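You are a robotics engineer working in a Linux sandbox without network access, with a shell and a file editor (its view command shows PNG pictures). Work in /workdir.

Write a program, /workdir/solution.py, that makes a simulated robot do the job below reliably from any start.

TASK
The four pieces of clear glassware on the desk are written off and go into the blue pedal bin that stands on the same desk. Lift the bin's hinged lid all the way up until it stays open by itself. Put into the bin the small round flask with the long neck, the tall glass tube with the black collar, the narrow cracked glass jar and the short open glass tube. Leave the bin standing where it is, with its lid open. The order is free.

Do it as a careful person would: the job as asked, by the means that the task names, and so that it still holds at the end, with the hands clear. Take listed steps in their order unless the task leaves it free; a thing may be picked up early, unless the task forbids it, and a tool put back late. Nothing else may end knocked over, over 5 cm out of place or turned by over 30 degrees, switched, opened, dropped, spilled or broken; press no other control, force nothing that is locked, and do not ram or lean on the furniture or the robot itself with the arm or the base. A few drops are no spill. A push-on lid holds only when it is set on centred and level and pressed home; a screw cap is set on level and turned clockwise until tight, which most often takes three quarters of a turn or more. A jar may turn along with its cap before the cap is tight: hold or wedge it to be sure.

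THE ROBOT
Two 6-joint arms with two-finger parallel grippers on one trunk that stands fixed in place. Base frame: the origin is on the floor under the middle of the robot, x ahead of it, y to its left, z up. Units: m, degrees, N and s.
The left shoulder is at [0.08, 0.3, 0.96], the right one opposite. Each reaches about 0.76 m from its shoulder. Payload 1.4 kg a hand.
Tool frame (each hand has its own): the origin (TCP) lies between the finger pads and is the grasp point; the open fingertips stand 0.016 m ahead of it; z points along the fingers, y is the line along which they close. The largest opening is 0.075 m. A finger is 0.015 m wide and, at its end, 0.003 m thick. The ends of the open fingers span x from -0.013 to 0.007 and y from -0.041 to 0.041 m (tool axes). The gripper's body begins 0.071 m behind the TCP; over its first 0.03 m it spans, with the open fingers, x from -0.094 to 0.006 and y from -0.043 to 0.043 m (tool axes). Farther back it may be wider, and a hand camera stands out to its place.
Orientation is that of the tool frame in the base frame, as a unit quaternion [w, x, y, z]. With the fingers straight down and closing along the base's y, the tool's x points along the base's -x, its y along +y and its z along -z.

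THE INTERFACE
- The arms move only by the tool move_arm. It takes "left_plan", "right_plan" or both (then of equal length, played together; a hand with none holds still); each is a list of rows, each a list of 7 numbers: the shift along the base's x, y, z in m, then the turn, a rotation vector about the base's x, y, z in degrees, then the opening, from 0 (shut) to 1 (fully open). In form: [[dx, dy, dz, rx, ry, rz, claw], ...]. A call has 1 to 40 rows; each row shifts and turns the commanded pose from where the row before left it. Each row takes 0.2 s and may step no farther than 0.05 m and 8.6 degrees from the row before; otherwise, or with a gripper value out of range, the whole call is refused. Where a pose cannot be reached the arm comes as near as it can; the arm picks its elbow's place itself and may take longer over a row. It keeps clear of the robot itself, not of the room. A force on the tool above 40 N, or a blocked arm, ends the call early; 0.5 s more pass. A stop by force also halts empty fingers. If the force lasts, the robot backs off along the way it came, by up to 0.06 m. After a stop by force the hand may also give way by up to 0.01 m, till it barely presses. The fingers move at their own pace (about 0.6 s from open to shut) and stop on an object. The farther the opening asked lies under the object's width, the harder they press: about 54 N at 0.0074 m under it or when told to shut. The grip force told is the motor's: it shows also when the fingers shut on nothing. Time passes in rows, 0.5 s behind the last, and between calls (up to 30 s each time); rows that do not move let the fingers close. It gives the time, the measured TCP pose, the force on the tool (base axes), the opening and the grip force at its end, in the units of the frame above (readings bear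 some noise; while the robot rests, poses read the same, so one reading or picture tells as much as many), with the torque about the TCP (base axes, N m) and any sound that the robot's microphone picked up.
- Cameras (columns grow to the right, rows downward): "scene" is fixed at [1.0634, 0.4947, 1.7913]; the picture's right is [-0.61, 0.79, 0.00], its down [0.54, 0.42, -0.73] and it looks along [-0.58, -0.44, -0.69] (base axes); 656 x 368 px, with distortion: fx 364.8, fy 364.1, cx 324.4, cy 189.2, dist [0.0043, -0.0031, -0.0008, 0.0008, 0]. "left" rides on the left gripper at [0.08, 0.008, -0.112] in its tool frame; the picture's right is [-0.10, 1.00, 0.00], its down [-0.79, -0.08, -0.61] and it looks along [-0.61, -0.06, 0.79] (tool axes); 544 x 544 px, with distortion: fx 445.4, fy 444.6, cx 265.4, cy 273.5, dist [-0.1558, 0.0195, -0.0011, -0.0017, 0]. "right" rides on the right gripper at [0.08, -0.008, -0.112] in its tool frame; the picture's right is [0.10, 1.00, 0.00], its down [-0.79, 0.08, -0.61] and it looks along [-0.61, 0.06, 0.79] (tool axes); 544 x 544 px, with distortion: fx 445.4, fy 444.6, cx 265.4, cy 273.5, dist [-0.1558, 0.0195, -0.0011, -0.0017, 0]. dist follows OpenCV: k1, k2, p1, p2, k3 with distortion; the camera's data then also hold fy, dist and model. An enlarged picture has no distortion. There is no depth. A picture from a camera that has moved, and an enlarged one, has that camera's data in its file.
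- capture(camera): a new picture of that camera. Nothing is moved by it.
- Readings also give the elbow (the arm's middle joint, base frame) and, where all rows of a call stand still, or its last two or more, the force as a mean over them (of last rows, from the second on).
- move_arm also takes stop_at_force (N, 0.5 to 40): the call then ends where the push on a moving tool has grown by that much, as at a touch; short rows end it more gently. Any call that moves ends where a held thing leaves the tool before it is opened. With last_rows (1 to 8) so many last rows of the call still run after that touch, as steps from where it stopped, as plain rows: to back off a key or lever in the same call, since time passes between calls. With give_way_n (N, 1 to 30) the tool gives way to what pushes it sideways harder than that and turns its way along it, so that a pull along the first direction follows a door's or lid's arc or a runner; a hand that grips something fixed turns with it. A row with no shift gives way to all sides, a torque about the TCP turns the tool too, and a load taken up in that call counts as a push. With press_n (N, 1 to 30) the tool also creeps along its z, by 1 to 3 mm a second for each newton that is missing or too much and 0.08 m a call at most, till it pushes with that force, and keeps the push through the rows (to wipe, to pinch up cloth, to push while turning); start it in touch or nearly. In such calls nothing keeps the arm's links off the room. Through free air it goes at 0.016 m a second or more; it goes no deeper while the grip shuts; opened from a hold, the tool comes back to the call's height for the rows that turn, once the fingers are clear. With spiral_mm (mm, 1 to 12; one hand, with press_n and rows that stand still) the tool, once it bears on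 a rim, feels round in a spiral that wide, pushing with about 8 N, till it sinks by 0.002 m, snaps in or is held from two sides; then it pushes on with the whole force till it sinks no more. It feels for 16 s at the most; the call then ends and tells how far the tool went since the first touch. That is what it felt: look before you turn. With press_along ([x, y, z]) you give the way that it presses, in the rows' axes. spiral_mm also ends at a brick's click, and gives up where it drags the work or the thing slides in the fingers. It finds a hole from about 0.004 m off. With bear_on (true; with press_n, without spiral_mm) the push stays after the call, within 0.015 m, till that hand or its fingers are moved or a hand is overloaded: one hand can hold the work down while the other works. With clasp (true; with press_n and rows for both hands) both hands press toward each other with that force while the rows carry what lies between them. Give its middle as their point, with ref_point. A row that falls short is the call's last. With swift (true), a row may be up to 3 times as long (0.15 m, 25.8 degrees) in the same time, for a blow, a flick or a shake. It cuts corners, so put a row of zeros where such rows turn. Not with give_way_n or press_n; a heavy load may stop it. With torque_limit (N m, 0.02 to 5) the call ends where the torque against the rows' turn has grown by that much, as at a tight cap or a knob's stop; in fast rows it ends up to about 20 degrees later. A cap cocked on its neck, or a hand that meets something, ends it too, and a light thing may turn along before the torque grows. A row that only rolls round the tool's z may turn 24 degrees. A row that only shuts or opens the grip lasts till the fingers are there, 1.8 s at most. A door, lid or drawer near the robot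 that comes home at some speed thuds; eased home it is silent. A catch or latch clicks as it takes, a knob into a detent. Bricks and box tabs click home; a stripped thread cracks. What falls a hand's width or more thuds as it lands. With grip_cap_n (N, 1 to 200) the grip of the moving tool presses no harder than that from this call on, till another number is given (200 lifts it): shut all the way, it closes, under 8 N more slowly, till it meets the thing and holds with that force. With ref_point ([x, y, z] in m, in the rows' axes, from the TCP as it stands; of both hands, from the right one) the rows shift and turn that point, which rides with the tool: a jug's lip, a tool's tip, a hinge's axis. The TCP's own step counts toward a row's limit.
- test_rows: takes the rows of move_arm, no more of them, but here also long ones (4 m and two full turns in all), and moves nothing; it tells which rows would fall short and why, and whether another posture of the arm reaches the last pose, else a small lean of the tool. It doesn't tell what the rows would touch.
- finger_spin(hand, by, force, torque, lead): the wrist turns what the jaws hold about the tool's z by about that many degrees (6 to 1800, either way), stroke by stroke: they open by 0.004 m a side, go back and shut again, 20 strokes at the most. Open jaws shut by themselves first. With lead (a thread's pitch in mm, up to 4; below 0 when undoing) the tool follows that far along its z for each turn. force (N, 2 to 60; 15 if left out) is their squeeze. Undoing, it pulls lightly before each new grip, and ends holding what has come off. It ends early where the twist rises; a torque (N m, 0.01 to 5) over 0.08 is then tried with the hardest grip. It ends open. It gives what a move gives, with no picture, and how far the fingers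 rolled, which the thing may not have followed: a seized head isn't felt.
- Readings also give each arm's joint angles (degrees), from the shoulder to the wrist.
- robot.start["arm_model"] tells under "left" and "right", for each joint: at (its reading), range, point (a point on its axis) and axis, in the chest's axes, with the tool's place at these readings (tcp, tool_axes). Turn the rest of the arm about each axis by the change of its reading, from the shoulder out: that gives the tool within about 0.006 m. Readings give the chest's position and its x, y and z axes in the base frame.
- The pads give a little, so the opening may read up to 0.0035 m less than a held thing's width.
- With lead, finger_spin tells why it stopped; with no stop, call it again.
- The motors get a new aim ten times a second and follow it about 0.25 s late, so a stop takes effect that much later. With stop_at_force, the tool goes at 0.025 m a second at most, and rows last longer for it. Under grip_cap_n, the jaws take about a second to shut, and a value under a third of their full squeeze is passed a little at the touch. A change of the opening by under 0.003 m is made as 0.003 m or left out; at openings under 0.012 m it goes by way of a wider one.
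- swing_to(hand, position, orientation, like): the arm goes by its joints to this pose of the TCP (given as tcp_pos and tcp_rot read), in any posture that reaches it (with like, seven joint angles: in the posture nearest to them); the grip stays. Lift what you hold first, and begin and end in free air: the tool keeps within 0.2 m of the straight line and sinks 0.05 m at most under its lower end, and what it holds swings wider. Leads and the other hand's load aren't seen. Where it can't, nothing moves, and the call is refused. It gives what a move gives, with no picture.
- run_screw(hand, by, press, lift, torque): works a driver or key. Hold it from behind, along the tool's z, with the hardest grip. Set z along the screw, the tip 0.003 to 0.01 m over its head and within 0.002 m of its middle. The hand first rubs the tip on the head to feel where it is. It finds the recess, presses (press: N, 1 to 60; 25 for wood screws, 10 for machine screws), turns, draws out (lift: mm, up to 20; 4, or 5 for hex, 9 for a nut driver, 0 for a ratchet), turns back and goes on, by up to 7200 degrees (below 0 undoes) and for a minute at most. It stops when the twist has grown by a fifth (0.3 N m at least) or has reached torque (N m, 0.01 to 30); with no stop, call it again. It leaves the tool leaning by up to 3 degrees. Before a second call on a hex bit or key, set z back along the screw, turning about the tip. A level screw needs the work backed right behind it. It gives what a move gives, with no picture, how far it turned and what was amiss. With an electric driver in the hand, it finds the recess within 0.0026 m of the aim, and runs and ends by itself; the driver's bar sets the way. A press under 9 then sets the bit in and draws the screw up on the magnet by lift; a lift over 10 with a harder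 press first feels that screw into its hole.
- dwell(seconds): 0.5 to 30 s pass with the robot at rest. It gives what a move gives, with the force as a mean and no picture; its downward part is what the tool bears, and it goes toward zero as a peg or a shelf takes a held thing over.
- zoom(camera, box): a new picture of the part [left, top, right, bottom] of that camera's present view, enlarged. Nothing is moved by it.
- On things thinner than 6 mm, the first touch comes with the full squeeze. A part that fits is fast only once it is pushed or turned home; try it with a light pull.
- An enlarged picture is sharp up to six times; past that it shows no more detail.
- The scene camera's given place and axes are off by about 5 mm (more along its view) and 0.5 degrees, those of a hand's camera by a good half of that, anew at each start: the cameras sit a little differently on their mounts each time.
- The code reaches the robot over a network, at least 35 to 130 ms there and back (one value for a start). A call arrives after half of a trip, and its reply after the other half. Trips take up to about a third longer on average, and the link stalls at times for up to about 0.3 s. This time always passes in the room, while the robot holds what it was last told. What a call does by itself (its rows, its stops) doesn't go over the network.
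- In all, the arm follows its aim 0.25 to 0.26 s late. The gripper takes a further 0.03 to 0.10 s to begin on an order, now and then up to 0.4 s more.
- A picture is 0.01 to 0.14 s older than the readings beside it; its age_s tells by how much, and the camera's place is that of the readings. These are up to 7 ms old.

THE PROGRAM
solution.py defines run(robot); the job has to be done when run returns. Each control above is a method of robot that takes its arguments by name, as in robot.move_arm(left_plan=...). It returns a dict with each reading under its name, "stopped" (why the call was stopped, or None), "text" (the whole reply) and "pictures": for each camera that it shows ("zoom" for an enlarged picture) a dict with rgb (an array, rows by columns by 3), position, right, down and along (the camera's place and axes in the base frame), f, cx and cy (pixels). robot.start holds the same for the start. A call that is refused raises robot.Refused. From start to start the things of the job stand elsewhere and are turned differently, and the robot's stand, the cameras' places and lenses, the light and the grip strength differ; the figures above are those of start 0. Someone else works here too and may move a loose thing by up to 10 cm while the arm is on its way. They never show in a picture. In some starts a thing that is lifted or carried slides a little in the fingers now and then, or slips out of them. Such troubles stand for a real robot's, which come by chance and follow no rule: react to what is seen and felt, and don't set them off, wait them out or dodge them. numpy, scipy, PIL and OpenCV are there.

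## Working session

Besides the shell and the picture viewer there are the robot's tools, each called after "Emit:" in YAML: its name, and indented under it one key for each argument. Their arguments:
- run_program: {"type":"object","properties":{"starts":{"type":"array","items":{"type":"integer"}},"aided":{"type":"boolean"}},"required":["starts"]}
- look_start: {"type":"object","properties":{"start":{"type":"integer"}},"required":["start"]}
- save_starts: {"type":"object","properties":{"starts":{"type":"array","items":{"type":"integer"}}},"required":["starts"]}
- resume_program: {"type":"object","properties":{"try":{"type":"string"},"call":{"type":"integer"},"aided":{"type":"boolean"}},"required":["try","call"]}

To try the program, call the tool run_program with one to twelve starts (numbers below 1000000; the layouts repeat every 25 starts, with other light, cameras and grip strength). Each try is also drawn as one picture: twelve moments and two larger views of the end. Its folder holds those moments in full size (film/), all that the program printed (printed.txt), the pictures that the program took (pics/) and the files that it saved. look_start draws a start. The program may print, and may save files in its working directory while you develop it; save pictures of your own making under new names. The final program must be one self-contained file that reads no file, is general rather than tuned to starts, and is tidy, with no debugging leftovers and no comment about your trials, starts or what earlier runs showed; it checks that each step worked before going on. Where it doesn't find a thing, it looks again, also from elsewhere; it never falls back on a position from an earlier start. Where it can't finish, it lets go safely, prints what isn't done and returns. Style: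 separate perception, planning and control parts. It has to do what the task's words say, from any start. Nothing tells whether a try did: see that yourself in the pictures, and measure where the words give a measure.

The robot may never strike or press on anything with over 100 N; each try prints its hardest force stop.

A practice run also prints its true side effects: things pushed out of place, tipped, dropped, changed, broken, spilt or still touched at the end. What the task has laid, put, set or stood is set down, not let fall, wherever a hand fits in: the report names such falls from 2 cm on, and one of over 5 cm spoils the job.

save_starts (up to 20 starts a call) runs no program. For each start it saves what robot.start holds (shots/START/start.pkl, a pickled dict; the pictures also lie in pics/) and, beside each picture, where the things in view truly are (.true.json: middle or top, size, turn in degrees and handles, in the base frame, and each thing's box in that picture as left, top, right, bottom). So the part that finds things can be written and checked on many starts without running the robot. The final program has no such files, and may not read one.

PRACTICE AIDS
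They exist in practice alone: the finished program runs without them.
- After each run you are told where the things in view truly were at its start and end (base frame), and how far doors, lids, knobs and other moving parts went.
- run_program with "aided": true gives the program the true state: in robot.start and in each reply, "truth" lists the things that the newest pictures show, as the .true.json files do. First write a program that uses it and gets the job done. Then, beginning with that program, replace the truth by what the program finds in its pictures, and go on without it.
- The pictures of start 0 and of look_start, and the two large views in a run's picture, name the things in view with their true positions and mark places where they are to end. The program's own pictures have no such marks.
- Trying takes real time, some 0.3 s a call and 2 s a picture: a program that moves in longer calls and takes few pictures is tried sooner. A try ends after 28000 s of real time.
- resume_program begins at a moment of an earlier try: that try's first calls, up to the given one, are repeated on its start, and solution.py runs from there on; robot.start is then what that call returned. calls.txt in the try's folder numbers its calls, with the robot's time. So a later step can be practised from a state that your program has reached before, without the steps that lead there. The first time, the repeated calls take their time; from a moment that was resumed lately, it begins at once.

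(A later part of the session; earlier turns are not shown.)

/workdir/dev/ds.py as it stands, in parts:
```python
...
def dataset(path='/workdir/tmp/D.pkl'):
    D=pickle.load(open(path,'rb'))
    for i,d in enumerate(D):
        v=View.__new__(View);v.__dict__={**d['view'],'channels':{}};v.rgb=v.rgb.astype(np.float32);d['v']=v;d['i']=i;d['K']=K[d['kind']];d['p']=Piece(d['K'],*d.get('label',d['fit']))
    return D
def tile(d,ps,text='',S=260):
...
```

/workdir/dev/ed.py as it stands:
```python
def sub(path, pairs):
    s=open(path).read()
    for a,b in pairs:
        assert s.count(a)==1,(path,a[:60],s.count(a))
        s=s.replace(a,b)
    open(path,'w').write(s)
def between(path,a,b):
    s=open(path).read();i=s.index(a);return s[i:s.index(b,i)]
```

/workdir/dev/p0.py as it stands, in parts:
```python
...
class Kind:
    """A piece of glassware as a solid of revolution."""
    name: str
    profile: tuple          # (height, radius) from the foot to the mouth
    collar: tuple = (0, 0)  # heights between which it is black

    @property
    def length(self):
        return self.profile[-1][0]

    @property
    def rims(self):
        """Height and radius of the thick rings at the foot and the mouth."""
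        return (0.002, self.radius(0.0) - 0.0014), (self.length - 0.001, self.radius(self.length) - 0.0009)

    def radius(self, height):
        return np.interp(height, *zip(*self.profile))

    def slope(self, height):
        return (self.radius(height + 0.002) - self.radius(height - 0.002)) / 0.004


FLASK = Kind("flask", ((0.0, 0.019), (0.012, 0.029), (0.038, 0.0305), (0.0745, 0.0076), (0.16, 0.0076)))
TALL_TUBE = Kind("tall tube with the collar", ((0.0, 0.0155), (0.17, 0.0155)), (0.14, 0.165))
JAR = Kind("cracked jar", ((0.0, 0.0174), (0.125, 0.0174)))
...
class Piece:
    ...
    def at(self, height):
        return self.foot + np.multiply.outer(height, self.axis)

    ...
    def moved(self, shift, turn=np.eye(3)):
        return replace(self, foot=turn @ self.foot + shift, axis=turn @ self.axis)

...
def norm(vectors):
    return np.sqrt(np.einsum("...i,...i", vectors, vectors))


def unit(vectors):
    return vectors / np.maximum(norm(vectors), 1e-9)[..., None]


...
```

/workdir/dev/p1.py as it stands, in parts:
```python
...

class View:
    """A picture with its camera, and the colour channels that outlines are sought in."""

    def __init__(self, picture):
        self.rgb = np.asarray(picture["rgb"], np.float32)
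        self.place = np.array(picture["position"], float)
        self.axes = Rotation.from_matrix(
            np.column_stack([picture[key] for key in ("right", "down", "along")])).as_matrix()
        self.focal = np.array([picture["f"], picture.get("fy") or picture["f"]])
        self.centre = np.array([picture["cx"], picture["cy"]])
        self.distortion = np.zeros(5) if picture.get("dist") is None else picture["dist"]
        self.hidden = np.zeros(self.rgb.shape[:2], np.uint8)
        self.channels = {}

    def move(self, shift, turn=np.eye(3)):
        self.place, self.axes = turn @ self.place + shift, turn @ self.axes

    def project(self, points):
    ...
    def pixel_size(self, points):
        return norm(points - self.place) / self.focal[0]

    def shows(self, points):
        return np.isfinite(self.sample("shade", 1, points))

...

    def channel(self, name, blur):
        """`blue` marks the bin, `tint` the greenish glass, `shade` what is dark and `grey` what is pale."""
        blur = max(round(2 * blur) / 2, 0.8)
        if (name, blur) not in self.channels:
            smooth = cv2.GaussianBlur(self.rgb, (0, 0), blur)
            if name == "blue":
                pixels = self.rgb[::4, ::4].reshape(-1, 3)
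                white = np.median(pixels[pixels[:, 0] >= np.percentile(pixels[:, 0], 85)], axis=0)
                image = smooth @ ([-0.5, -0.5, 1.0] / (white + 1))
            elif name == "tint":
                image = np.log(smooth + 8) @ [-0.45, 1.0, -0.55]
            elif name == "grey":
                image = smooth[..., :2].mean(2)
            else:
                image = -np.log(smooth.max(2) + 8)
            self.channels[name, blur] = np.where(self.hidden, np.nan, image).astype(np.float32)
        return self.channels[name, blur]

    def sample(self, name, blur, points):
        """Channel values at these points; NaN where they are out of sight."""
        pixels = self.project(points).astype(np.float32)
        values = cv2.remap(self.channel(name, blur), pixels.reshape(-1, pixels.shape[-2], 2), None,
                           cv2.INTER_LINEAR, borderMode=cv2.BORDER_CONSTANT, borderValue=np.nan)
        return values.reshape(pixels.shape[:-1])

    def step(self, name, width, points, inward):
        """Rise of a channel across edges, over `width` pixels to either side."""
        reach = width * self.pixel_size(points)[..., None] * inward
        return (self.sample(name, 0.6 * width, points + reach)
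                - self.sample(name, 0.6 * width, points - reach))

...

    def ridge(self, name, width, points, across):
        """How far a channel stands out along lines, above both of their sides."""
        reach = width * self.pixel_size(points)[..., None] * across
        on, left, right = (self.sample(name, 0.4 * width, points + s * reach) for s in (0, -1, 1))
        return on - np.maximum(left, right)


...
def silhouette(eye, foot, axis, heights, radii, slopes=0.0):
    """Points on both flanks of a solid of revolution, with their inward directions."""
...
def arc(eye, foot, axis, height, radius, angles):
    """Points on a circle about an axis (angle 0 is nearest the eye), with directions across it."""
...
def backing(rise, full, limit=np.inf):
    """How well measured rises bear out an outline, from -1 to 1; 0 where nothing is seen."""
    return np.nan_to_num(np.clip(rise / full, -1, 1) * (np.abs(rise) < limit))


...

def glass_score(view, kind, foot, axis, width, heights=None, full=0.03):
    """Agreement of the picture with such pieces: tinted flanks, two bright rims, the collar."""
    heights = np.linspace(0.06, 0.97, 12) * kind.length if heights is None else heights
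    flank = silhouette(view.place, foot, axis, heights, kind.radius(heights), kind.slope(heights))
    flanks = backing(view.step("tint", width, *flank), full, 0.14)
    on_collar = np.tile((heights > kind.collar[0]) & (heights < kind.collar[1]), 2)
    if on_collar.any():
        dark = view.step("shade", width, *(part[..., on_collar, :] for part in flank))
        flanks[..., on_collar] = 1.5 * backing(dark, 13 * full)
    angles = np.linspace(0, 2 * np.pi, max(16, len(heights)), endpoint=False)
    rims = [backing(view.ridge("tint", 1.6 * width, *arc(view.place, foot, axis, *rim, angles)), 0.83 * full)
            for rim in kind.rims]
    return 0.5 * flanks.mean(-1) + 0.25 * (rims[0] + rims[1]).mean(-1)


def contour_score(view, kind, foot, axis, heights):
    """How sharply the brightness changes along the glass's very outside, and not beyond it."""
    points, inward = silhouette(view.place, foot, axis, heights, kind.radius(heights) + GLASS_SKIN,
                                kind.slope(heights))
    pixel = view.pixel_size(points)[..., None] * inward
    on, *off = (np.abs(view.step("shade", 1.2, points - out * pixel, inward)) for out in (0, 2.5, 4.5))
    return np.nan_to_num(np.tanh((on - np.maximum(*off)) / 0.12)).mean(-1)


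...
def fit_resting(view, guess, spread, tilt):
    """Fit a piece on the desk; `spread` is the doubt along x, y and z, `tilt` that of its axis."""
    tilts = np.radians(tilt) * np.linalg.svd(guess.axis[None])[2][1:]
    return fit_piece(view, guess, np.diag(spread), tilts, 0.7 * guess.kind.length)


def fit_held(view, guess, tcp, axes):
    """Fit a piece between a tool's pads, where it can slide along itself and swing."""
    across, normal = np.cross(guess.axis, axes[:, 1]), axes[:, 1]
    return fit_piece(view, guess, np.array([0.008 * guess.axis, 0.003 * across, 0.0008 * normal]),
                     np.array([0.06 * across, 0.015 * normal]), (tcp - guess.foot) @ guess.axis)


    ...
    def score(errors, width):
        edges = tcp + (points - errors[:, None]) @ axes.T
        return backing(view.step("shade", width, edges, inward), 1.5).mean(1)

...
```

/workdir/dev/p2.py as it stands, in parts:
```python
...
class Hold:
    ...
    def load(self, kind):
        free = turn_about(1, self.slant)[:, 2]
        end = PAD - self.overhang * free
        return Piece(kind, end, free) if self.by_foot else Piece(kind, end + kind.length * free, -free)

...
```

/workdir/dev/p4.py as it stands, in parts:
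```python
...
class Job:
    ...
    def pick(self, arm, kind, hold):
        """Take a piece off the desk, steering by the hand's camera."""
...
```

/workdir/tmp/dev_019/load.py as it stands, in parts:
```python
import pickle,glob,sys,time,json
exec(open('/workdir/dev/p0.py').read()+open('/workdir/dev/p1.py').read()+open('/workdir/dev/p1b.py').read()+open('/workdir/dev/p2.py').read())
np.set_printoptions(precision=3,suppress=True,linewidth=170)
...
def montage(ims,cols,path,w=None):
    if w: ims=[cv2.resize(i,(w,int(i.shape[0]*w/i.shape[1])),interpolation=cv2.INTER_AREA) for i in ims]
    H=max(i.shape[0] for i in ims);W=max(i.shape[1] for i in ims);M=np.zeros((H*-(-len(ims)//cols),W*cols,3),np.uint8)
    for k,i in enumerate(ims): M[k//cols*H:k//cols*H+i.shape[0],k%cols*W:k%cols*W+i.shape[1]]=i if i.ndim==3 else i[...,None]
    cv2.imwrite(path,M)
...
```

View /workdir/m.png

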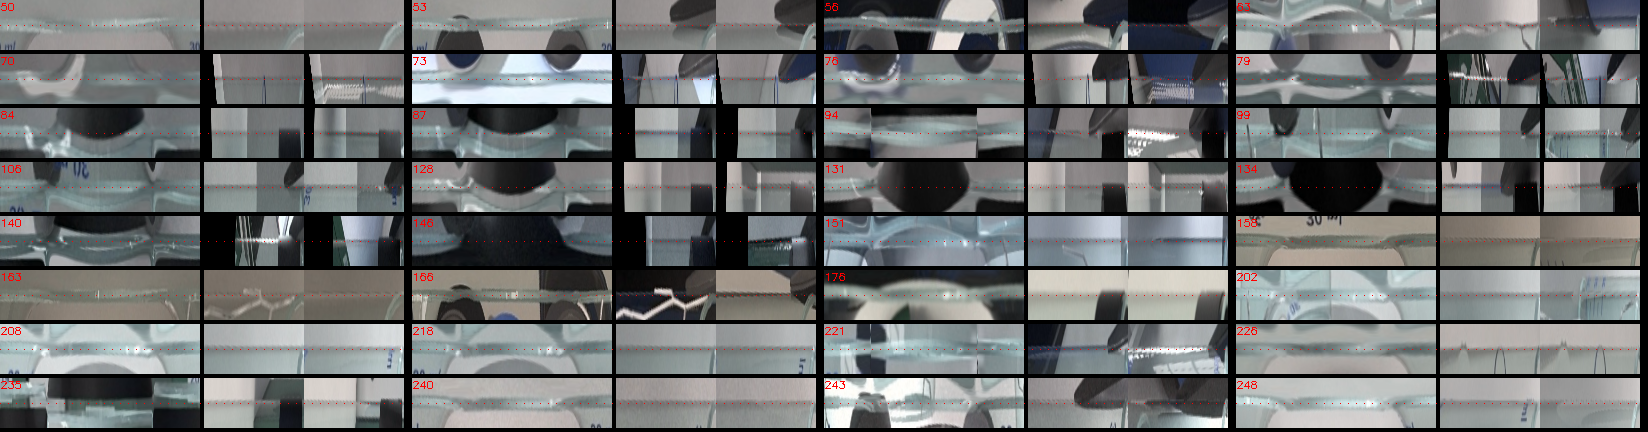

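```bash
cd /workdir && cp -r dev tmp/dev_020 && cat > dev/t.py <<'E'
exec(open('/workdir/dev/ed.py').read())
sub('/workdir/dev/p0.py',[('''    collar: tuple = (0, 0)  # heights between which it is black
''','''    collar: tuple = None    # heights between which it is black
    mark: float = None      # height of a thin dark line round it
'''),('''(0.0745, 0.0076), (0.16, 0.0076)))''','''(0.0745, 0.0076), (0.16, 0.0076)),
             mark=0.1153)'''),('''(0.17, 0.0155)), (0.14, 0.165))''','''(0.17, 0.0155)), collar=(0.14, 0.165))''')])
P='/workdir/dev/p1.py'
sub(P,[(between(P,'    def channel(self','    def sample'),'''    def channel(self, name, blur):
        """`blue` marks the bin, `tint` what is greener, `glassy` the glass's own tint, `shade` the dark."""
        blur = max(round(2 * blur) / 2, 0.8)
        if (name, blur) not in self.channels:
            smooth = cv2.GaussianBlur(self.rgb, (0, 0), blur)
            if name == "blue":
                image = smooth @ ([-0.5, -0.5, 1.0] / (self.white + 1))
            elif name == "shade":
                image = -np.log(smooth.max(2) + 8)
            else:
                image = np.log((smooth + 8) / (self.white + 8)) @ [-0.45, 1.0, -0.55]
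                image = image if name == "tint" else -np.abs(image - GLASS_TINT)
            self.channels[name, blur] = np.where(self.hidden, np.nan, image).astype(np.float32)
        return self.channels[name, blur]

'''),
('''        self.channels = {}

''','''        self.channels = {}
        pixels = self.rgb[::4, ::4].reshape(-1, 3)
        self.white = np.median(pixels[pixels[:, 0] >= np.percentile(pixels[:, 0], 85)], axis=0)

'''),
('''class View:''','''GLASS_TINT = 0.12


class View:'''),
('''    def ridge(self, name, width, points, across):
        """How far a channel stands out along lines, above both of their sides."""
        reach = width * self.pixel_size(points)[..., None] * across
        on, left, right = (self.sample(name, 0.4 * width, points + s * reach) for s in (0, -1, 1))
''','''    def ridge(self, name, width, points, across, sign=1):
        """How far a channel stands out along lines, above (or with sign -1, below) both of their sides."""
        reach = width * self.pixel_size(points)[..., None] * across
        on, left, right = (sign * self.sample(name, 0.4 * width, points + s * reach) for s in (0, -1, 1))
'''),
(between(P,'def glass_score','def contour_score'),'''def flank_backing(view, kind, foot, axis, width, heights, full):
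    """The glass tints what lies behind it; next to a strong edge in the background that tells nothing."""
    flank = silhouette(view.place, foot, axis, heights, kind.radius(heights), kind.slope(heights))
    tinted = backing(view.step("glassy", width, *flank), full, 0.14)
    darker = np.nan_to_num(view.step("shade", 1.5 * width, *flank))
    on_collar = np.tile(kind.collar is not None and (heights > kind.collar[0]) & (heights < kind.collar[1]), 2)
    return np.where(on_collar, np.clip(darker / 0.4, 0, 1), tinted * (np.abs(darker) < 0.5)).mean(-1)


def rim_backing(view, rim, width, full):
    """A rim is greener than its surroundings, or paler where those are dark."""
    tinted = backing(view.ridge("tint", 1.6 * width, *rim), 0.83 * full)
    pale = backing(view.ridge("shade", 1.6 * width, *rim, sign=-1) - 0.08, 0.3)
    return np.where(pale > 0, np.maximum(pale, tinted), np.maximum(tinted, -0.4)).mean(-1)


def paint_backing(view, kind, foot, axis, width):
    """The near edges of a piece's black collar, or its dark line."""
    def near_side(height, spread):
        return arc(view.place, foot, axis, height, kind.radius(height) + 0.0003, np.linspace(-spread, spread, 11))

    if kind.collar:
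        (lower, down), upper = (near_side(height, 1.2) for height in kind.collar)
        return (backing(view.step("shade", width, lower, -down), 0.5)
                + backing(view.step("shade", width, *upper), 0.5)).mean(-1) / 2
    if kind.mark:
        full = 0.00035 / (width * view.pixel_size(foot).mean())
        return backing(view.ridge("shade", 1.3 * width, *near_side(kind.mark, 1.2)), full).clip(0).mean(-1)
    return 0.0


def glass_score(view, kind, foot, axis, width, heights=None, full=0.03):
    """Agreement of the picture with such pieces, by their flanks, rims and paint."""
    heights = np.linspace(0.06, 0.97, 12) * kind.length if heights is None else heights
    angles = np.linspace(0, 2 * np.pi, max(16, len(heights)), endpoint=False)
    rims = sum(rim_backing(view, arc(view.place, foot, axis, *rim, angles), width, full) for rim in kind.rims)
    return (0.5 * flank_backing(view, kind, foot, axis, width, heights, full) + 0.25 * rims
            + 0.25 * paint_backing(view, kind, foot, axis, width))


''')])
E
python3 dev/t.py && python3 - <<'E'
s=open('/workdir/dev/ds.py').read()
s=s.replace("v.rgb=v.rgb.astype(np.float32);","v.rgb=v.rgb.astype(np.float32);px=v.rgb[::4,::4].reshape(-1,3);v.white=np.median(px[px[:,0]>=np.percentile(px[:,0],85)],axis=0);")
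s+='''
def refit(d,g,spread=(.006,.006,.004)):
    v=d['v']
    if not d['held']: return fit_resting(v,g,spread,1.2)
    tcp,axes=tool_of(d);fits=[];out=g.axis*np.sign((g.middle-tcp)@g.axis)
    for slid in (0,.012,.024,-.012): fits.append(fit_held(v,g.moved(slid*out),tcp,axes))
    return max(fits,key=lambda f:f[1])
def tool_of(d):
    v=d['v'];best=None
    for s in (1,-1):
        C=Rotation.from_matrix(np.array([[-.1*s,1,0],[-.79,-.08*s,-.61],[-.61,-.06*s,.79]]).T).as_matrix();R=v.axes@C.T;t=v.place-R@[.08,.008*s,-.112]
        g=Piece(d['K'],*d['guess']);e=abs((g.at(g.kind.length)-t)@R[:,1])+.1*abs(g.axis@R[:,1])
        if best is None or e<best[0]: best=e,t,R
    return best[1:]
'''
open('/workdir/dev/ds.py','w').write(s)
E
cat > dev/t.py <<'E'
exec(open('/workdir/dev/ds.py').read())
D=dataset();part=int(sys.argv[1]);R={};t0=time.time()
for d in D[part::2]:
    if 17<=d['i']<=37 and d['i']%4!=1: continue
    g=Piece(d['K'],*d['guess']);r=[refit(d,g),refit(d,d['p'])];d['v'].channels={}
    R[d['i']]=[(p.foot,p.axis,s) for p,s in r]
pickle.dump(R,open(f'/workdir/tmp/R{part}.pkl','wb'));print(time.time()-t0)
E
export OPENBLAS_NUM_THREADS=1; python3 dev/t.py 0 & python3 dev/t.py 1; wait
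cat > dev/t2.py <<'E'
exec(open('/workdir/dev/ds.py').read())
D=dataset();R={**pickle.load(open('/workdir/tmp/R0.pkl','rb')),**pickle.load(open('/workdir/tmp/R1.pkl','rb'))};ims=[];S=[]
for i,r in sorted(R.items()):
    d=D[i];a,b=[Piece(d['K'],*x[:2]) for x in r];L=d['K'].length;S.append((d['score'],max(r[0][2],r[1][2])))
    e=[norm(a.at(L)-b.at(L)),norm(b.at(L)-d['p'].at(L))]
    if max(e)>.004 or S[-1][1]<.36: ims.append(tile(d,[a,b],'%.2f %.2f d%.0f o%.0f'%(r[0][2],r[1][2],e[0]*1e3,e[1]*1e3),240))
print(len(R),len(ims),np.percentile(S,[2,10,50,90],axis=0).T);montage(ims[:48],8,'/workdir/m.png')
E
python3 dev/t2.py
```

```text
Traceback (most recent call last):
  File "/workdir/dev/t.py", line 5, in <module>
    g=Piece(d['K'],*d['guess']);r=[refit(d,g),refit(d,d['p'])];d['v'].channels={}
                                   ~~~~~^^^^^
  File "<string>", line 20, in refit
  File "<string>", line 418, in fit_resting
  File "<string>", line 400, in fit_piece
  File "<string>", line 388, in search
  File "<string>", line 181, in minimise
  File "<string>", line 389, in <lambda>
  File "<string>", line 400, in <lambda>
  File "<string>", line 362, in glass_score
  File "<string>", line 332, in flank_backing
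ValueError: operands could not be broadcast together with shapes (2,) (400,24) (400,24) 
Traceback (most recent call last):
  File "/workdir/dev/t.py", line 5, in <module>
    g=Piece(d['K'],*d['guess']);r=[refit(d,g),refit(d,d['p'])];d['v'].channels={}
                                   ~~~~~^^^^^
  File "<string>", line 20, in refit
  File "<string>", line 418, in fit_resting
  File "<string>", line 400, in fit_piece
  File "<string>", line 388, in search
  File "<string>", line 181, in minimise
  File "<string>", line 389, in <lambda>
  File "<string>", line 400, in <lambda>
  File "<string>", line 362, in glass_score
  File "<string>", line 332, in flank_backing
ValueError: operands could not be broadcast together with shapes (2,) (400,24) (400,24) 
Traceback (most recent call last):
  File "/workdir/dev/t2.py", line 2, in <module>
    D=dataset();R={**pickle.load(open('/workdir/tmp/R0.pkl','rb')),**pickle.load(open('/workdir/tmp/R1.pkl','rb'))};ims=[];S=[]
                                 ~~~~^^^^^^^^^^^^^^^^^^^^^^^^^^^^
FileNotFoundError: [Errno 2] No such file or directory: '/workdir/tmp/R0.pkl'
```

View /workdir/m.png

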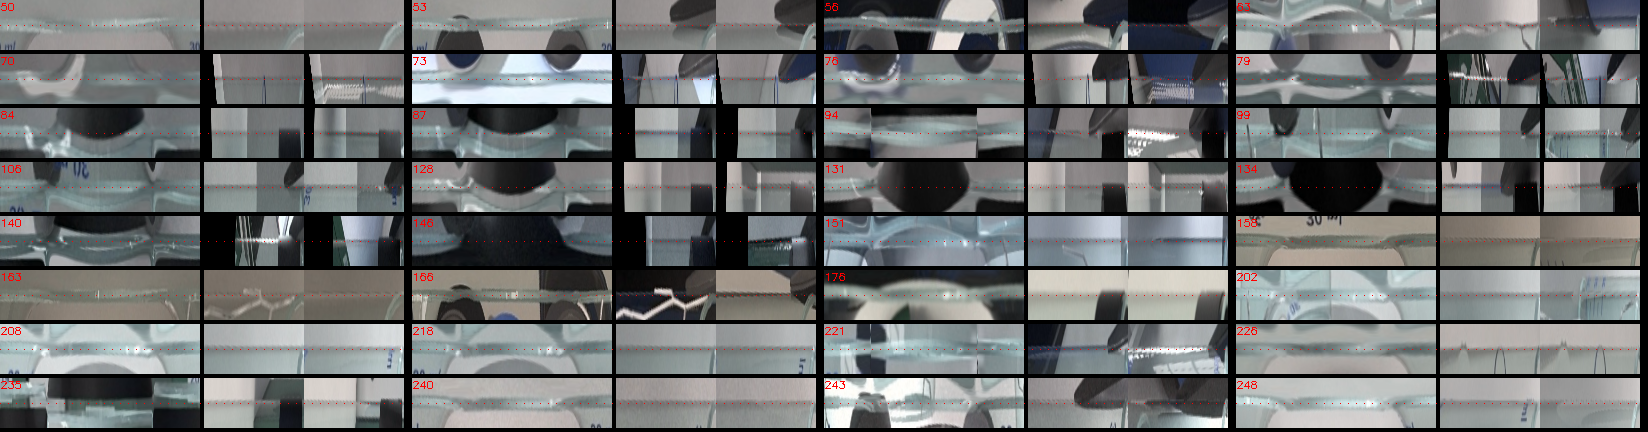

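```bash
cd /workdir && python3 - <<'E'
exec(open('/workdir/dev/ed.py').read())
sub('/workdir/dev/p1.py',[('''    on_collar = np.tile(kind.collar is not None and (heights > kind.collar[0]) & (heights < kind.collar[1]), 2)
''','''    on_collar = np.tile(np.searchsorted(kind.collar, heights) == 1, 2)
''')])
sub('/workdir/dev/p0.py',[('collar: tuple = None    #','collar: tuple = ()      #')])
E
export OPENBLAS_NUM_THREADS=1; python3 dev/t.py 0 & python3 dev/t.py 1; wait; python3 dev/t2.py
```

```text
151.6054825782776
154.13580226898193
259 80 [[0.181 0.304 0.508 0.697]
 [0.245 0.383 0.572 0.828]]
```

View /workdir/m.png

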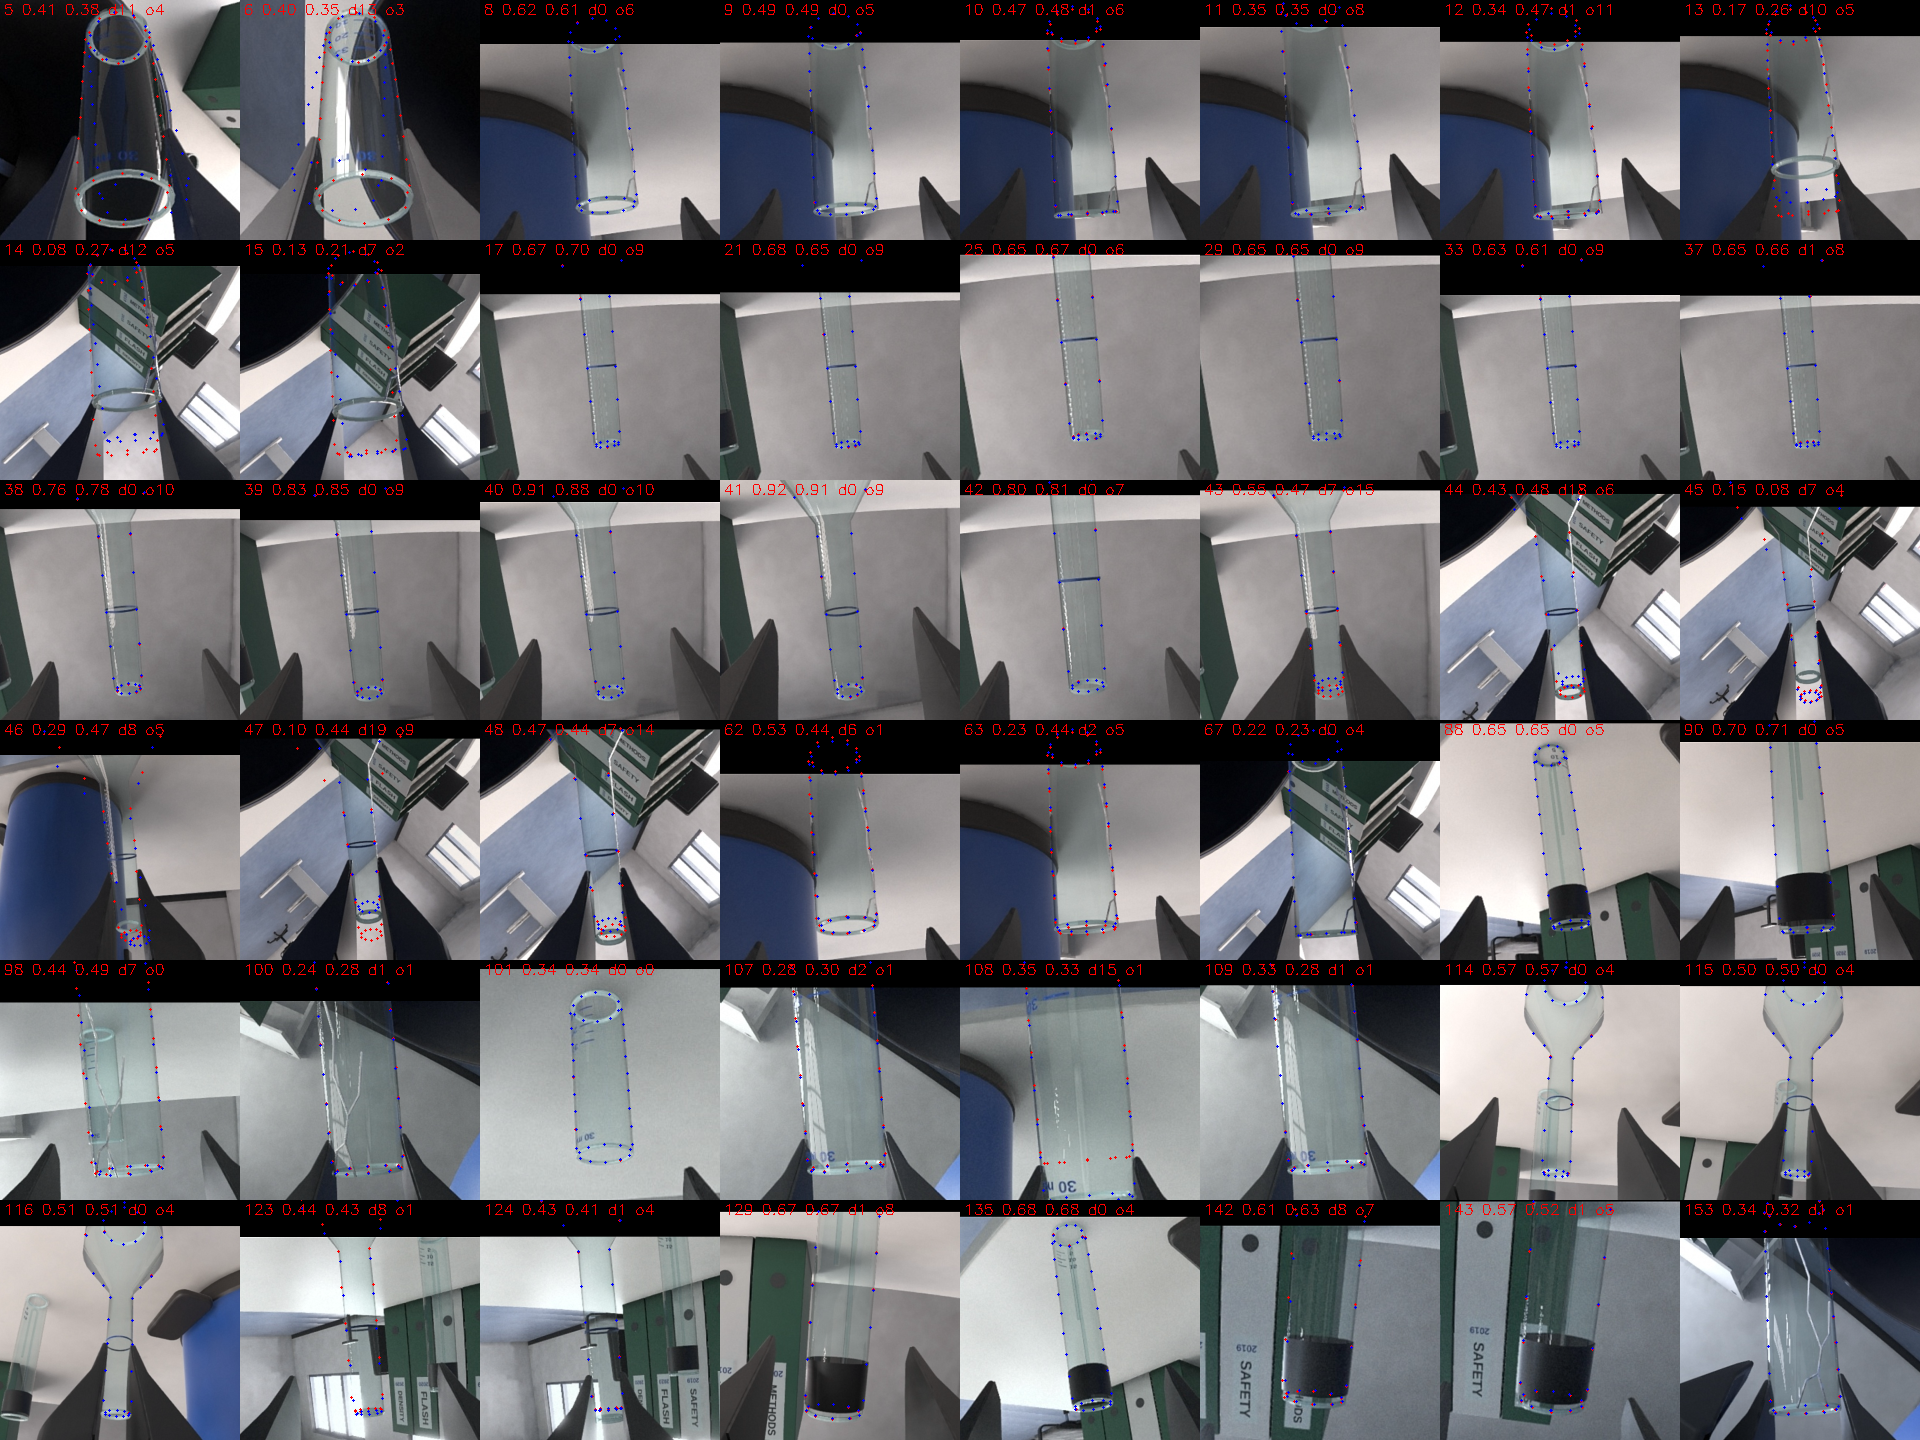

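```bash
cd /workdir && sed -i 's/montage(ims\[:48\]/montage(ims[48:]/' dev/t2.py && OPENBLAS_NUM_THREADS=1 python3 dev/t2.py
```

```text
259 80 [[0.181 0.304 0.508 0.697]
 [0.245 0.383 0.572 0.828]]
```

View /workdir/m.png

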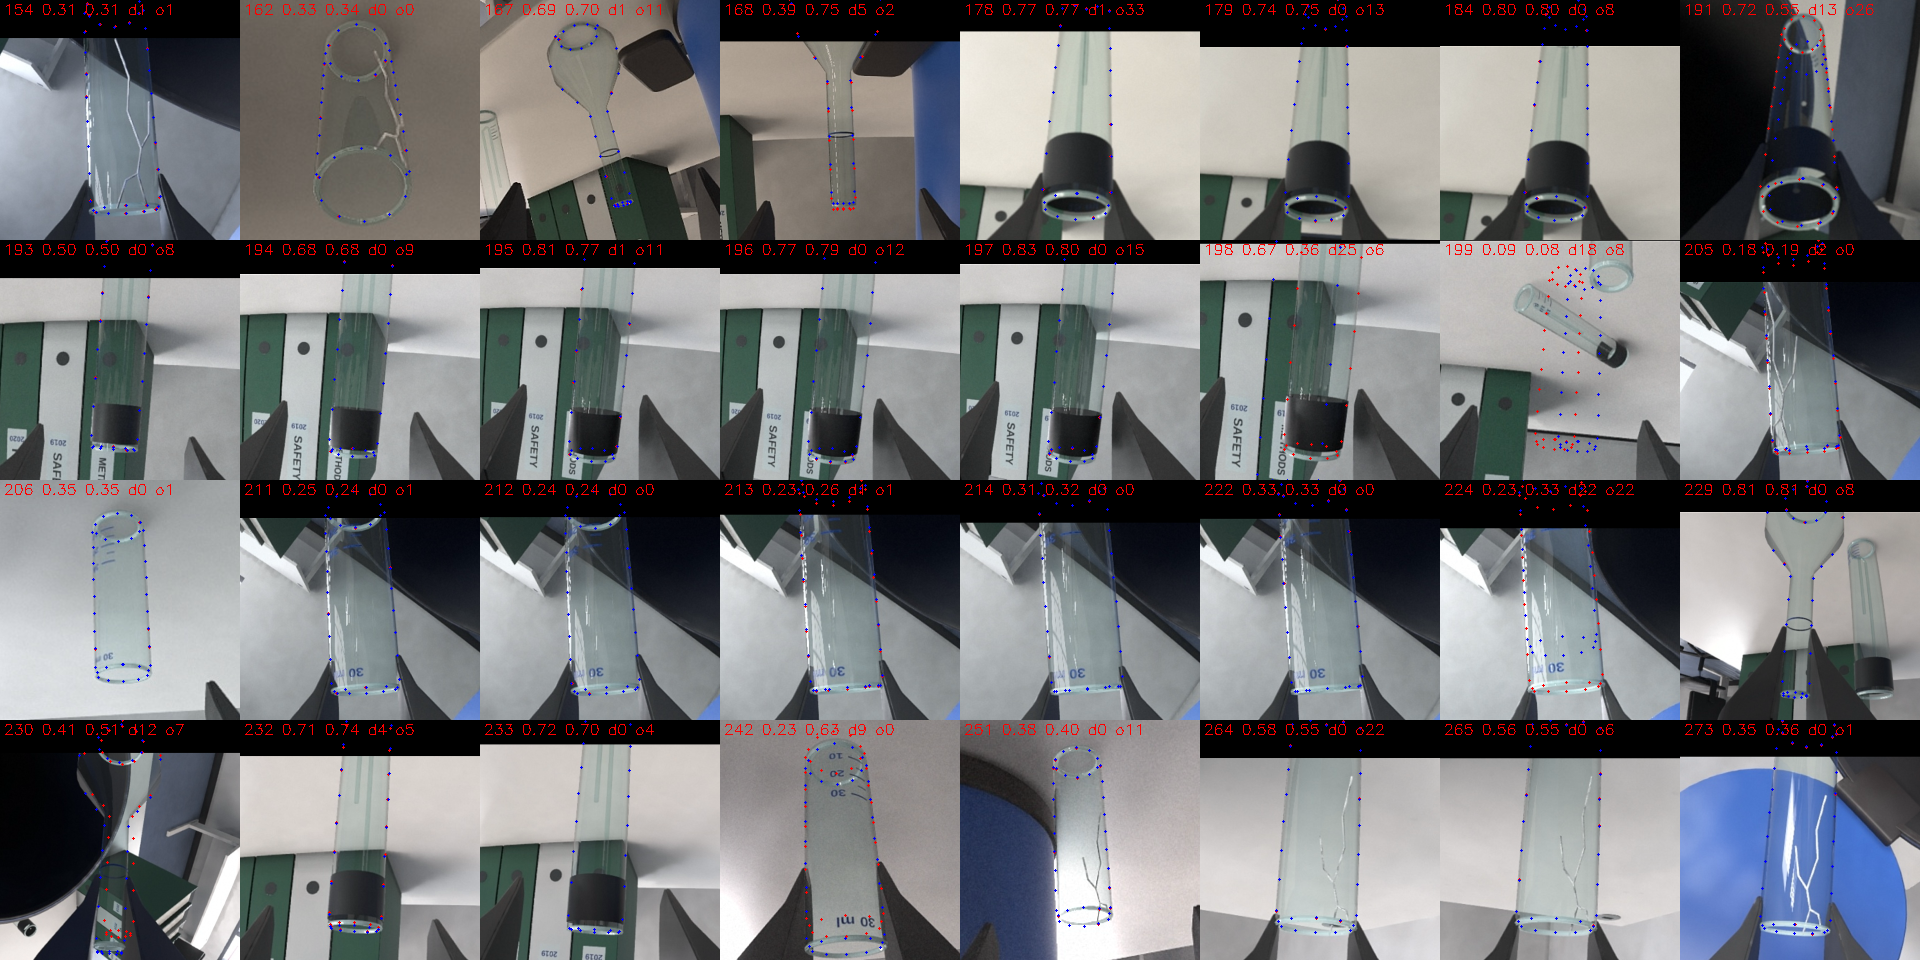

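```bash
cd /workdir && cat > dev/t.py <<'E'
D=__import__('pickle').load(open('/workdir/tmp/D.pkl','rb'));import pickle
R={**pickle.load(open('/workdir/tmp/R0.pkl','rb')),**pickle.load(open('/workdir/tmp/R1.pkl','rb'))};pick={224:0,108:1,198:0,191:0,230:1,168:1,242:1};out=[]
for i,r in sorted(R.items()):
    if (i<49 and i not in (0,1,2,3,4,8,9,10,17,25,38,40,42)) or i in (199,123,124,121,122): continue
    d=D[i];d['label']=r[pick.get(i,int(r[1][2]>r[0][2]))][:2];out.append(d)
pickle.dump(out,open('/workdir/tmp/D2.pkl','wb'));print(len(out))
E
python3 dev/t.py; cat >> dev/ds.py <<'E'
def negatives(d,n=1500,far=.0035,seed=0):
    rng=np.random.default_rng(seed);p,v=d['p'],d['v'];L=p.kind.length;s=unit(p.at(L)-v.place);lat=unit(np.cross(p.axis,s));dep=np.cross(lat,p.axis)
    z=rng.standard_normal((n,5))*(rng.random((n,5))<[.75,.5,.5,.5,.5])*([.016,.001,.003,.01,.04] if d['held'] else [.005,.008,.008,.015,.015])
    sh=z[:,:1]*p.axis+z[:,1:2]*lat+z[:,2:3]*dep;ax=unit(p.axis+z[:,3:4]*lat+z[:,4:5]*dep);keep=norm(np.cross(sh,s))>far
    return (p.at(L)+sh-L*ax)[keep],ax[keep]
def positives(d,n=60,sd=.0004):
    rng=np.random.default_rng(1);p=d['p'];z=sd*rng.standard_normal((n,3));z[0]=0;return p.foot+z,np.tile(p.axis,(n,1))
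def margins(D,score,step=1):
    out=[]
    for d in D[::step]:
        v,k=d['v'],d['K'];px=v.pixel_size(d['p'].at(k.length*.85));H=np.linspace(.04,.97,36)*k.length;s=v.shows(d['p'].at(H));H=np.linspace(*H[s][[0,-1]],32);N=negatives(d,700);P=positives(d);r=[]
        for w,h,f in ((.003/px,None,.03),(max(.0011/px,1.5),H,.05)):
            a=score(v,k,*P,w,h,f).max();r+=[a,a-score(v,k,*N,w,h,f).max()]
        out.append(r);v.channels={}
    return np.array(out)
def summary(name,M,D):
    for tag,sel in (('plain',[not(d['K'].collar or d['K'].mark) for d in D]),('paint',[bool(d['K'].collar or d['K'].mark) for d in D])):
        m=M[sel];print(name,tag,'coarse margin',np.percentile(m[:,1],[2,10,50]).round(2),'fine score',np.percentile(m[:,2],[2,10,50]).round(2),'margin',np.percentile(m[:,3],[2,10,50]).round(2))
E
cat > dev/t.py <<'E'
exec(open('/workdir/dev/ds.py').read())
D=dataset('/workdir/tmp/D2.pkl');t0=time.time()
s=open('/workdir/tmp/dev_020/p1.py').read();exec(s[s.index('def glass_score'):s.index('def contour_score')].replace('glass_score','old_score').replace('(heights > kind.collar[0]) & (heights < kind.collar[1])','np.searchsorted(kind.collar,heights)==1'))
if sys.argv[1]=='0':
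    summary('old',margins(D,old_score),D);summary('new',margins(D,glass_score),D)
else:
  for d in D: d['v'].white=np.exp(np.median(np.log(d['v'].rgb[:400:4,::4]+8).reshape(-1,3)-np.log(d['v'].rgb[:400:4,::4,1]+8).reshape(-1,1),0))*200-8
  for GLASS_TINT in (.14,.25): summary('med%.2f'%GLASS_TINT,margins(D,glass_score),D)
print(time.time()-t0)
E
export OPENBLAS_NUM_THREADS=1; python3 dev/t.py 0 & python3 dev/t.py 1; wait
```

```text
233
old plain coarse margin [-0.04 -0.02  0.07] fine score [0.16 0.2  0.27] margin [-0.03  0.02  0.08]
old paint coarse margin [-0.24 -0.12  0.01] fine score [0.06 0.15 0.25] margin [-0.15 -0.09  0.04]
new plain coarse margin [-0.03 -0.01  0.07] fine score [0.14 0.21 0.27] margin [-0.01  0.03  0.08]
new paint coarse margin [-0.07  0.    0.08] fine score [0.31 0.39 0.49] margin [0.08 0.11 0.22]
66.72484970092773
med0.14 plain coarse margin [-0.03 -0.01  0.07] fine score [0.14 0.21 0.27] margin [-0.02  0.03  0.08]
med0.14 paint coarse margin [-0.07  0.    0.08] fine score [0.3  0.37 0.48] margin [0.08 0.1  0.21]
med0.25 plain coarse margin [-0.03 -0.01  0.06] fine score [0.14 0.21 0.27] margin [-0.02  0.03  0.08]
med0.25 paint coarse margin [-0.14 -0.04  0.08] fine score [0.26 0.35 0.47] margin [-0.04  0.08  0.21]
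103.81006526947021
```

```bash
cd /workdir && cat > dev/net.py <<'E'
exec(open('/workdir/dev/ds.py').read())
MIX=np.array([[1/3,1/3,1/3],[-.45,1,-.55],[-1,0,1]]).T/[.15,.03,.08]
TAPS=np.array([-2.0,-1.1,-.5,0,.5,1.1,2.0])
def colours(v,blur):
    blur=max(round(2*blur)/2,.8)
    if ('c',blur) not in v.channels:
        im=(np.log(cv2.GaussianBlur(v.rgb,(0,0),blur)+8)@MIX).astype(np.float32)
        if 'ref' not in v.channels: f=im[:400:4,::4].reshape(-1,3);v.channels['ref']=np.array([np.percentile(f[:,0],80),*np.median(f[:,1:],0)],np.float32)
        im-=v.channels['ref'];im[v.hidden>0]=np.nan;v.channels['c',blur]=im
    return v.channels['c',blur]
def profiles(v,w,P,n):
    u=v.project(P);du=w*unit(v.project(P+.001*n)-u);px=(u[...,None,:]+TAPS[:,None]*du[...,None,:]).astype(np.float32)
    x=cv2.remap(colours(v,.3*w),px.reshape(-1,px.shape[-3]*len(TAPS),2),None,cv2.INTER_LINEAR,borderMode=cv2.BORDER_CONSTANT,borderValue=(np.nan,)*3).reshape(*px.shape[:-1],3)
    x=np.concatenate([x[...,3:4,:]/4,np.diff(x,axis=-2)],-2).reshape(*x.shape[:-2],-1);return x/np.sqrt(1+np.abs(x))
def strokes(v,k,foot,axis,H,m):
    F=silhouette(v.place,foot,axis,H,k.radius(H),k.slope(H));A=np.linspace(0,2*np.pi,m,endpoint=False)+.1;R=[]
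    for rim,s in zip(k.rims,(1,-1)):
        P,n=arc(v.place,foot,axis,*rim,A);R.append((P,n*np.sign(s*np.einsum('...i,...i',n,axis[...,None,:]))[...,None]))
    return F,tuple(np.concatenate(x,-2) for x in zip(*R))
def augment(v,rng):
    u=View.__new__(View);u.__dict__={**v.__dict__,'channels':{}};im=v.rgb
    if rng.random()<.5: im=cv2.GaussianBlur(im,(0,0),rng.uniform(.4,1.3))
    g=im.mean(2,keepdims=True);im=g+(im-g)*rng.uniform(.75,1.25);im=255*(im.clip(0)/255)**rng.uniform(.85,1.2)*rng.uniform(.65,1.2)*np.exp(rng.normal(0,.04,3))
    u.rgb=(im+rng.normal(0,rng.uniform(0,3.5),im.shape)).clip(0,255).astype(np.float32);return u
def collect(D,reps=3):
    rng=np.random.default_rng(0);X=[];Y=[]
    for d in D:
      for rep in range(reps):
        v=augment(d['v'],rng) if rep else d['v'];k,p=d['K'],d['p'];px=v.pixel_size(p.at(k.length*.85))
        for mmw in (rng.uniform(.001,.0013),rng.uniform(.0022,.0034)):
            w=max(mmw/px,1.5);H=np.sort(rng.uniform(.04,.97,16))*k.length;H=H[np.searchsorted(k.collar,H)!=1]
            f,a=positives(d,8,.16*w*px);N=negatives(d,40,.6*w*px,rng.integers(1e6));N=N[0][:20],N[1][:20]
            Hd=np.linspace(0,1,200)*k.length;T=strokes(v,k,p.foot,p.axis,Hd,160)
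            for lab,(f,a) in ((1,(f,a)),(0,N)):
                for t,(P,n) in enumerate(strokes(v,k,f,a,H,15)):
                    x=profiles(v,w,P,n).reshape(-1,21);ok=np.isfinite(x).all(1)
                    if not lab: ok&=norm(v.project(P).reshape(-1,1,2)-v.project(T[t][0])).min(1)>.75*w
                    X.append(x[ok]);Y.append(np.tile([lab,t,d['i'],mmw>.002],(ok.sum(),1)))
    return np.vstack(X).astype(np.float32),np.vstack(Y)
def train(X,Y,h=16,steps=6000,seed=0):
    rng=np.random.default_rng(seed);W=[rng.normal(0,.3,(22,h)),rng.normal(0,.3,(h+1,2))];M=[0*w for w in W];S=[0*w for w in W]
    pools=[np.flatnonzero((Y[:,0]==l)&(Y[:,1]==t)) for l in (0,1) for t in (0,1)]
    for s in range(1,steps+1):
        i=np.concatenate([rng.choice(p,256) for p in pools]);x=X[i];y,t=Y[i,0],Y[i,1]
        a=np.maximum(x@W[0][1:]+W[0][0],0);o=a@W[1][1:]+W[1][0];g=np.zeros_like(o);r=np.arange(len(i));g[r,t]=(1/(1+np.exp(-o[r,t]))-y)/len(i)
        ga=g@W[1][1:].T*(a>0);G=[np.vstack([ga.sum(0),x.T@ga]),np.vstack([g.sum(0),a.T@g])]
        for w,m,q,gr in zip(W,M,S,G):
            gr+=1e-4*w;m+=.1*(gr-m);q+=.002*(gr*gr-q);w-=.01*(1-s/steps)*m/(np.sqrt(q/(1-.998**s))+1e-8)
    return W
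def net_score(W):
    def score(v,k,foot,axis,w,H=None,full=None):
        H=np.linspace(.06,.97,12)*k.length if H is None else H;H=H[np.searchsorted(k.collar,H)!=1];s=0
        for t,(P,n) in enumerate(strokes(v,k,foot,axis,H,max(16,len(H)))):
            o=np.maximum(profiles(v,w,P,n)@W[0][1:]+W[0][0],0)@W[1][1:,t]+W[1][0,t]
            s=s+.5*np.nan_to_num(np.tanh(o/2)+.3).mean(-1)
        return s+.25*paint_backing(v,k,foot,axis,w)
    return score
E
cat > dev/t.py <<'E'
exec(open('/workdir/dev/net.py').read())
D=dataset('/workdir/tmp/D2.pkl');t0=time.time();X,Y=collect(D);print(X.shape,Y[:,0].mean(),time.time()-t0);np.savez('/workdir/tmp/XY.npz',X=X,Y=Y)
E
export OPENBLAS_NUM_THREADS=1; python3 dev/t.py; cat > dev/t.py <<'E'
exec(open('/workdir/dev/net.py').read())
D=dataset('/workdir/tmp/D2.pkl');Z=np.load('/workdir/tmp/XY.npz');X,Y=Z['X'],Z['Y'];h=int(sys.argv[1]);M=np.zeros((len(D),4));t0=time.time()
for hold in (('t0','53'),('10','60'),('54',),('61',)):
    te=np.array([d['run'][-2:] in hold for d in D]);tr=~np.isin(Y[:,2],np.flatnonzero(te));W=train(X[tr],Y[tr],h)
    M[te]=margins([d for d,t in zip(D,te) if t],net_score(W))
summary('net%d'%h,M,D);print(time.time()-t0,np.argsort(M[:,3])[:10],np.argsort(M[:,1])[:10])
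E
python3 dev/t.py 8 & python3 dev/t.py 20; wait
```

```text
(1253030, 21) 0.39667126884432136 70.12876224517822
net8 plain coarse margin [0.04 0.21 0.33] fine score [0.46 0.63 0.86] margin [0.16 0.26 0.37]
net8 paint coarse margin [0.11 0.18 0.33] fine score [0.69 0.78 0.99] margin [0.2  0.33 0.45]
44.976571798324585 [232 189 211 146 162 214 103 212 164 183] [232 189 146 214 211 213 212 102 191  53]
net20 plain coarse margin [0.12 0.2  0.34] fine score [0.27 0.68 0.91] margin [0.16 0.27 0.4 ]
net20 paint coarse margin [0.12 0.21 0.34] fine score [0.69 0.78 1.04] margin [0.21 0.35 0.49]
47.27006268501282 [232 146 211 189 214 162 212 103 213 124] [232 146 189 213 102 211 183 212 191   4]
```

```bash
cd /workdir && for r in runs/01[5-9]* runs/020*; do echo $r $(ls $r/pics 2>/dev/null | sed 's/.*_//' | grep png | sort | uniq -c | tr '\n' ' '); done; ls runs/020_start54/pics | head -12; cat runs/020_start54/pics/$(ls runs/020_start54/pics | grep json | sed -n 3p) | head -c 700; sed -n 1,40p dev/collect.py | cut -c1-200
```

```text
runs/015_start0 12 left.png 12 right.png 3 scene.png 4 zoom.png
runs/015_start1 12 left.png 12 right.png 3 scene.png 4 zoom.png
runs/015_start2 12 left.png 12 right.png 3 scene.png 4 zoom.png
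runs/015_start4 12 left.png 12 right.png 3 scene.png 4 zoom.png
runs/015_start5 12 left.png 12 right.png 3 scene.png 4 zoom.png
runs/015_start6 12 left.png 12 right.png 3 scene.png 4 zoom.png
runs/016_start3 12 left.png 80 scene.png
runs/017_start0 63 left.png 4 right.png 23 scene.png 4 zoom.png
runs/018_start2 1 left.png 1 right.png 1 scene.png
runs/018_start3 1 left.png 1 right.png 1 scene.png
runs/019_start0 55 left.png 11 right.png 12 scene.png 8 zoom.png
runs/019_start10 40 left.png 23 right.png 12 scene.png 4 zoom.png
runs/020_start53 12 left.png 14 right.png 8 scene.png 4 zoom.png
runs/020_start54 29 left.png 26 right.png 12 scene.png 4 zoom.png
runs/020_start60 33 left.png 13 right.png 21 scene.png 4 zoom.png
runs/020_start61 16 left.png 48 right.png 13 scene.png 4 zoom.png
000_left.json
000_left.png
000_right.json
000_right.png
000_scene.json
000_scene.png
003_scene.json
003_scene.png
004_zoom.json
004_zoom.png
005_zoom.json
005_zoom.png
{"position": [0.2196, 0.6081, 1.8069], "right": [-0.9232, -0.3843, 0.0], "down": [-0.2806, 0.674, -0.6834], "along": [0.2626, -0.6309, -0.7301], "f": 325.7, "cx": 324.4, "cy": 189.2, "fy": 325.2, "dist": [0.0043, -0.0031, -0.0008, 0.0008, 0], "model": "radial", "age_s": 0.025}LOG=[]
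def shot(robot,tag,cam,box=None,**kw):
    r=robot.capture(camera=cam) if box is None else robot.zoom(camera=cam,box=box)
    p=dict(r['pictures'][cam if box is None else 'zoom']);p['rgb']=cv2.imencode('.png',np.array(p['rgb']))[1]
    LOG.append(dict(tag=tag,cam=cam,pic=p,truth={t['name']:t for t in r.get('truth',[])},read={k:v for k,v in r.items() if k not in('pictures','truth')},**kw))
def run(robot):
    j=Job(robot);j.eyes.save=lambda:0;rng=np.random.default_rng(int(robot.start['pictures']['scene']['f']*1000))
    try:
        j.unfold();shot(robot,'scene','scene');j.bin=j.eyes.find_bin(None);b=j.bin;j.pieces={k:j.eyes._piece(k) for k in KINDS}
        c=robot.start['pictures']['scene']
        P=np.array([(x,b.foot[1]+y,z) for x in(0.45,0.78) for y in(-0.45,0.45) for z in(0.73,0.9)])-c['position']
        u=c['cx']+c['f']*(P@c['right'])/(P@c['along']);v=c['cy']+c['f']*(P@c['down'])/(P@c['along'])
        u0,u1,v0,v1=max(u.min(),0),min(u.max(),656),max(v.min(),0),min(v.max(),368)
        for a in np.linspace(u0,u1-218,int(np.ceil((u1-u0)/214))):
            for d in np.linspace(v0,v1-122,int(np.ceil((v1-v0)/118))):
                shot(robot,'tile','scene',[int(max(a,0)),int(max(d,0)),int(max(a,0))+218,int(max(d,0))+122])
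        for h in HANDS:
            arm=j.arms[h];w=j.world(h);side=1 if h=='left' else -1
            def look(tag,*a,**kw):
                try: arm.travel(w,plan_view(w,arm.body,*a))
                except Failed as e: print(tag,e);return
                shot(robot,tag,h,aim=arm.aim,reading={k:v for k,v in arm.reading.items() if k not in('pictures','truth')},**kw)
            for i in range(8):
                t=b.foot+rng.uniform(0.24,0.34)*UP
                look('bin',t,rng.uniform(0.3,0.45),bearing(h,t)+rng.uniform(-35,35),rng.uniform(0,40),rng.uniform(-100,100) if i>1 else 0)
            t=b.foot+[0,side*0.27,0.06];look('survey',t,0.48,bearing(h,t),35)
            for p in w.pieces:
                if (p.foot[1]-b.foot[1])*side>0:
                    look('near',p.middle,0.32,bearing(h,p.foot),25,kind=p.kind.name)
            j.park(h)
    finally:
        pickle.dump(dict(log=LOG,truth=j.eyes.t,model=robot.start['arm_model']),open('data.pkl','wb'))
```

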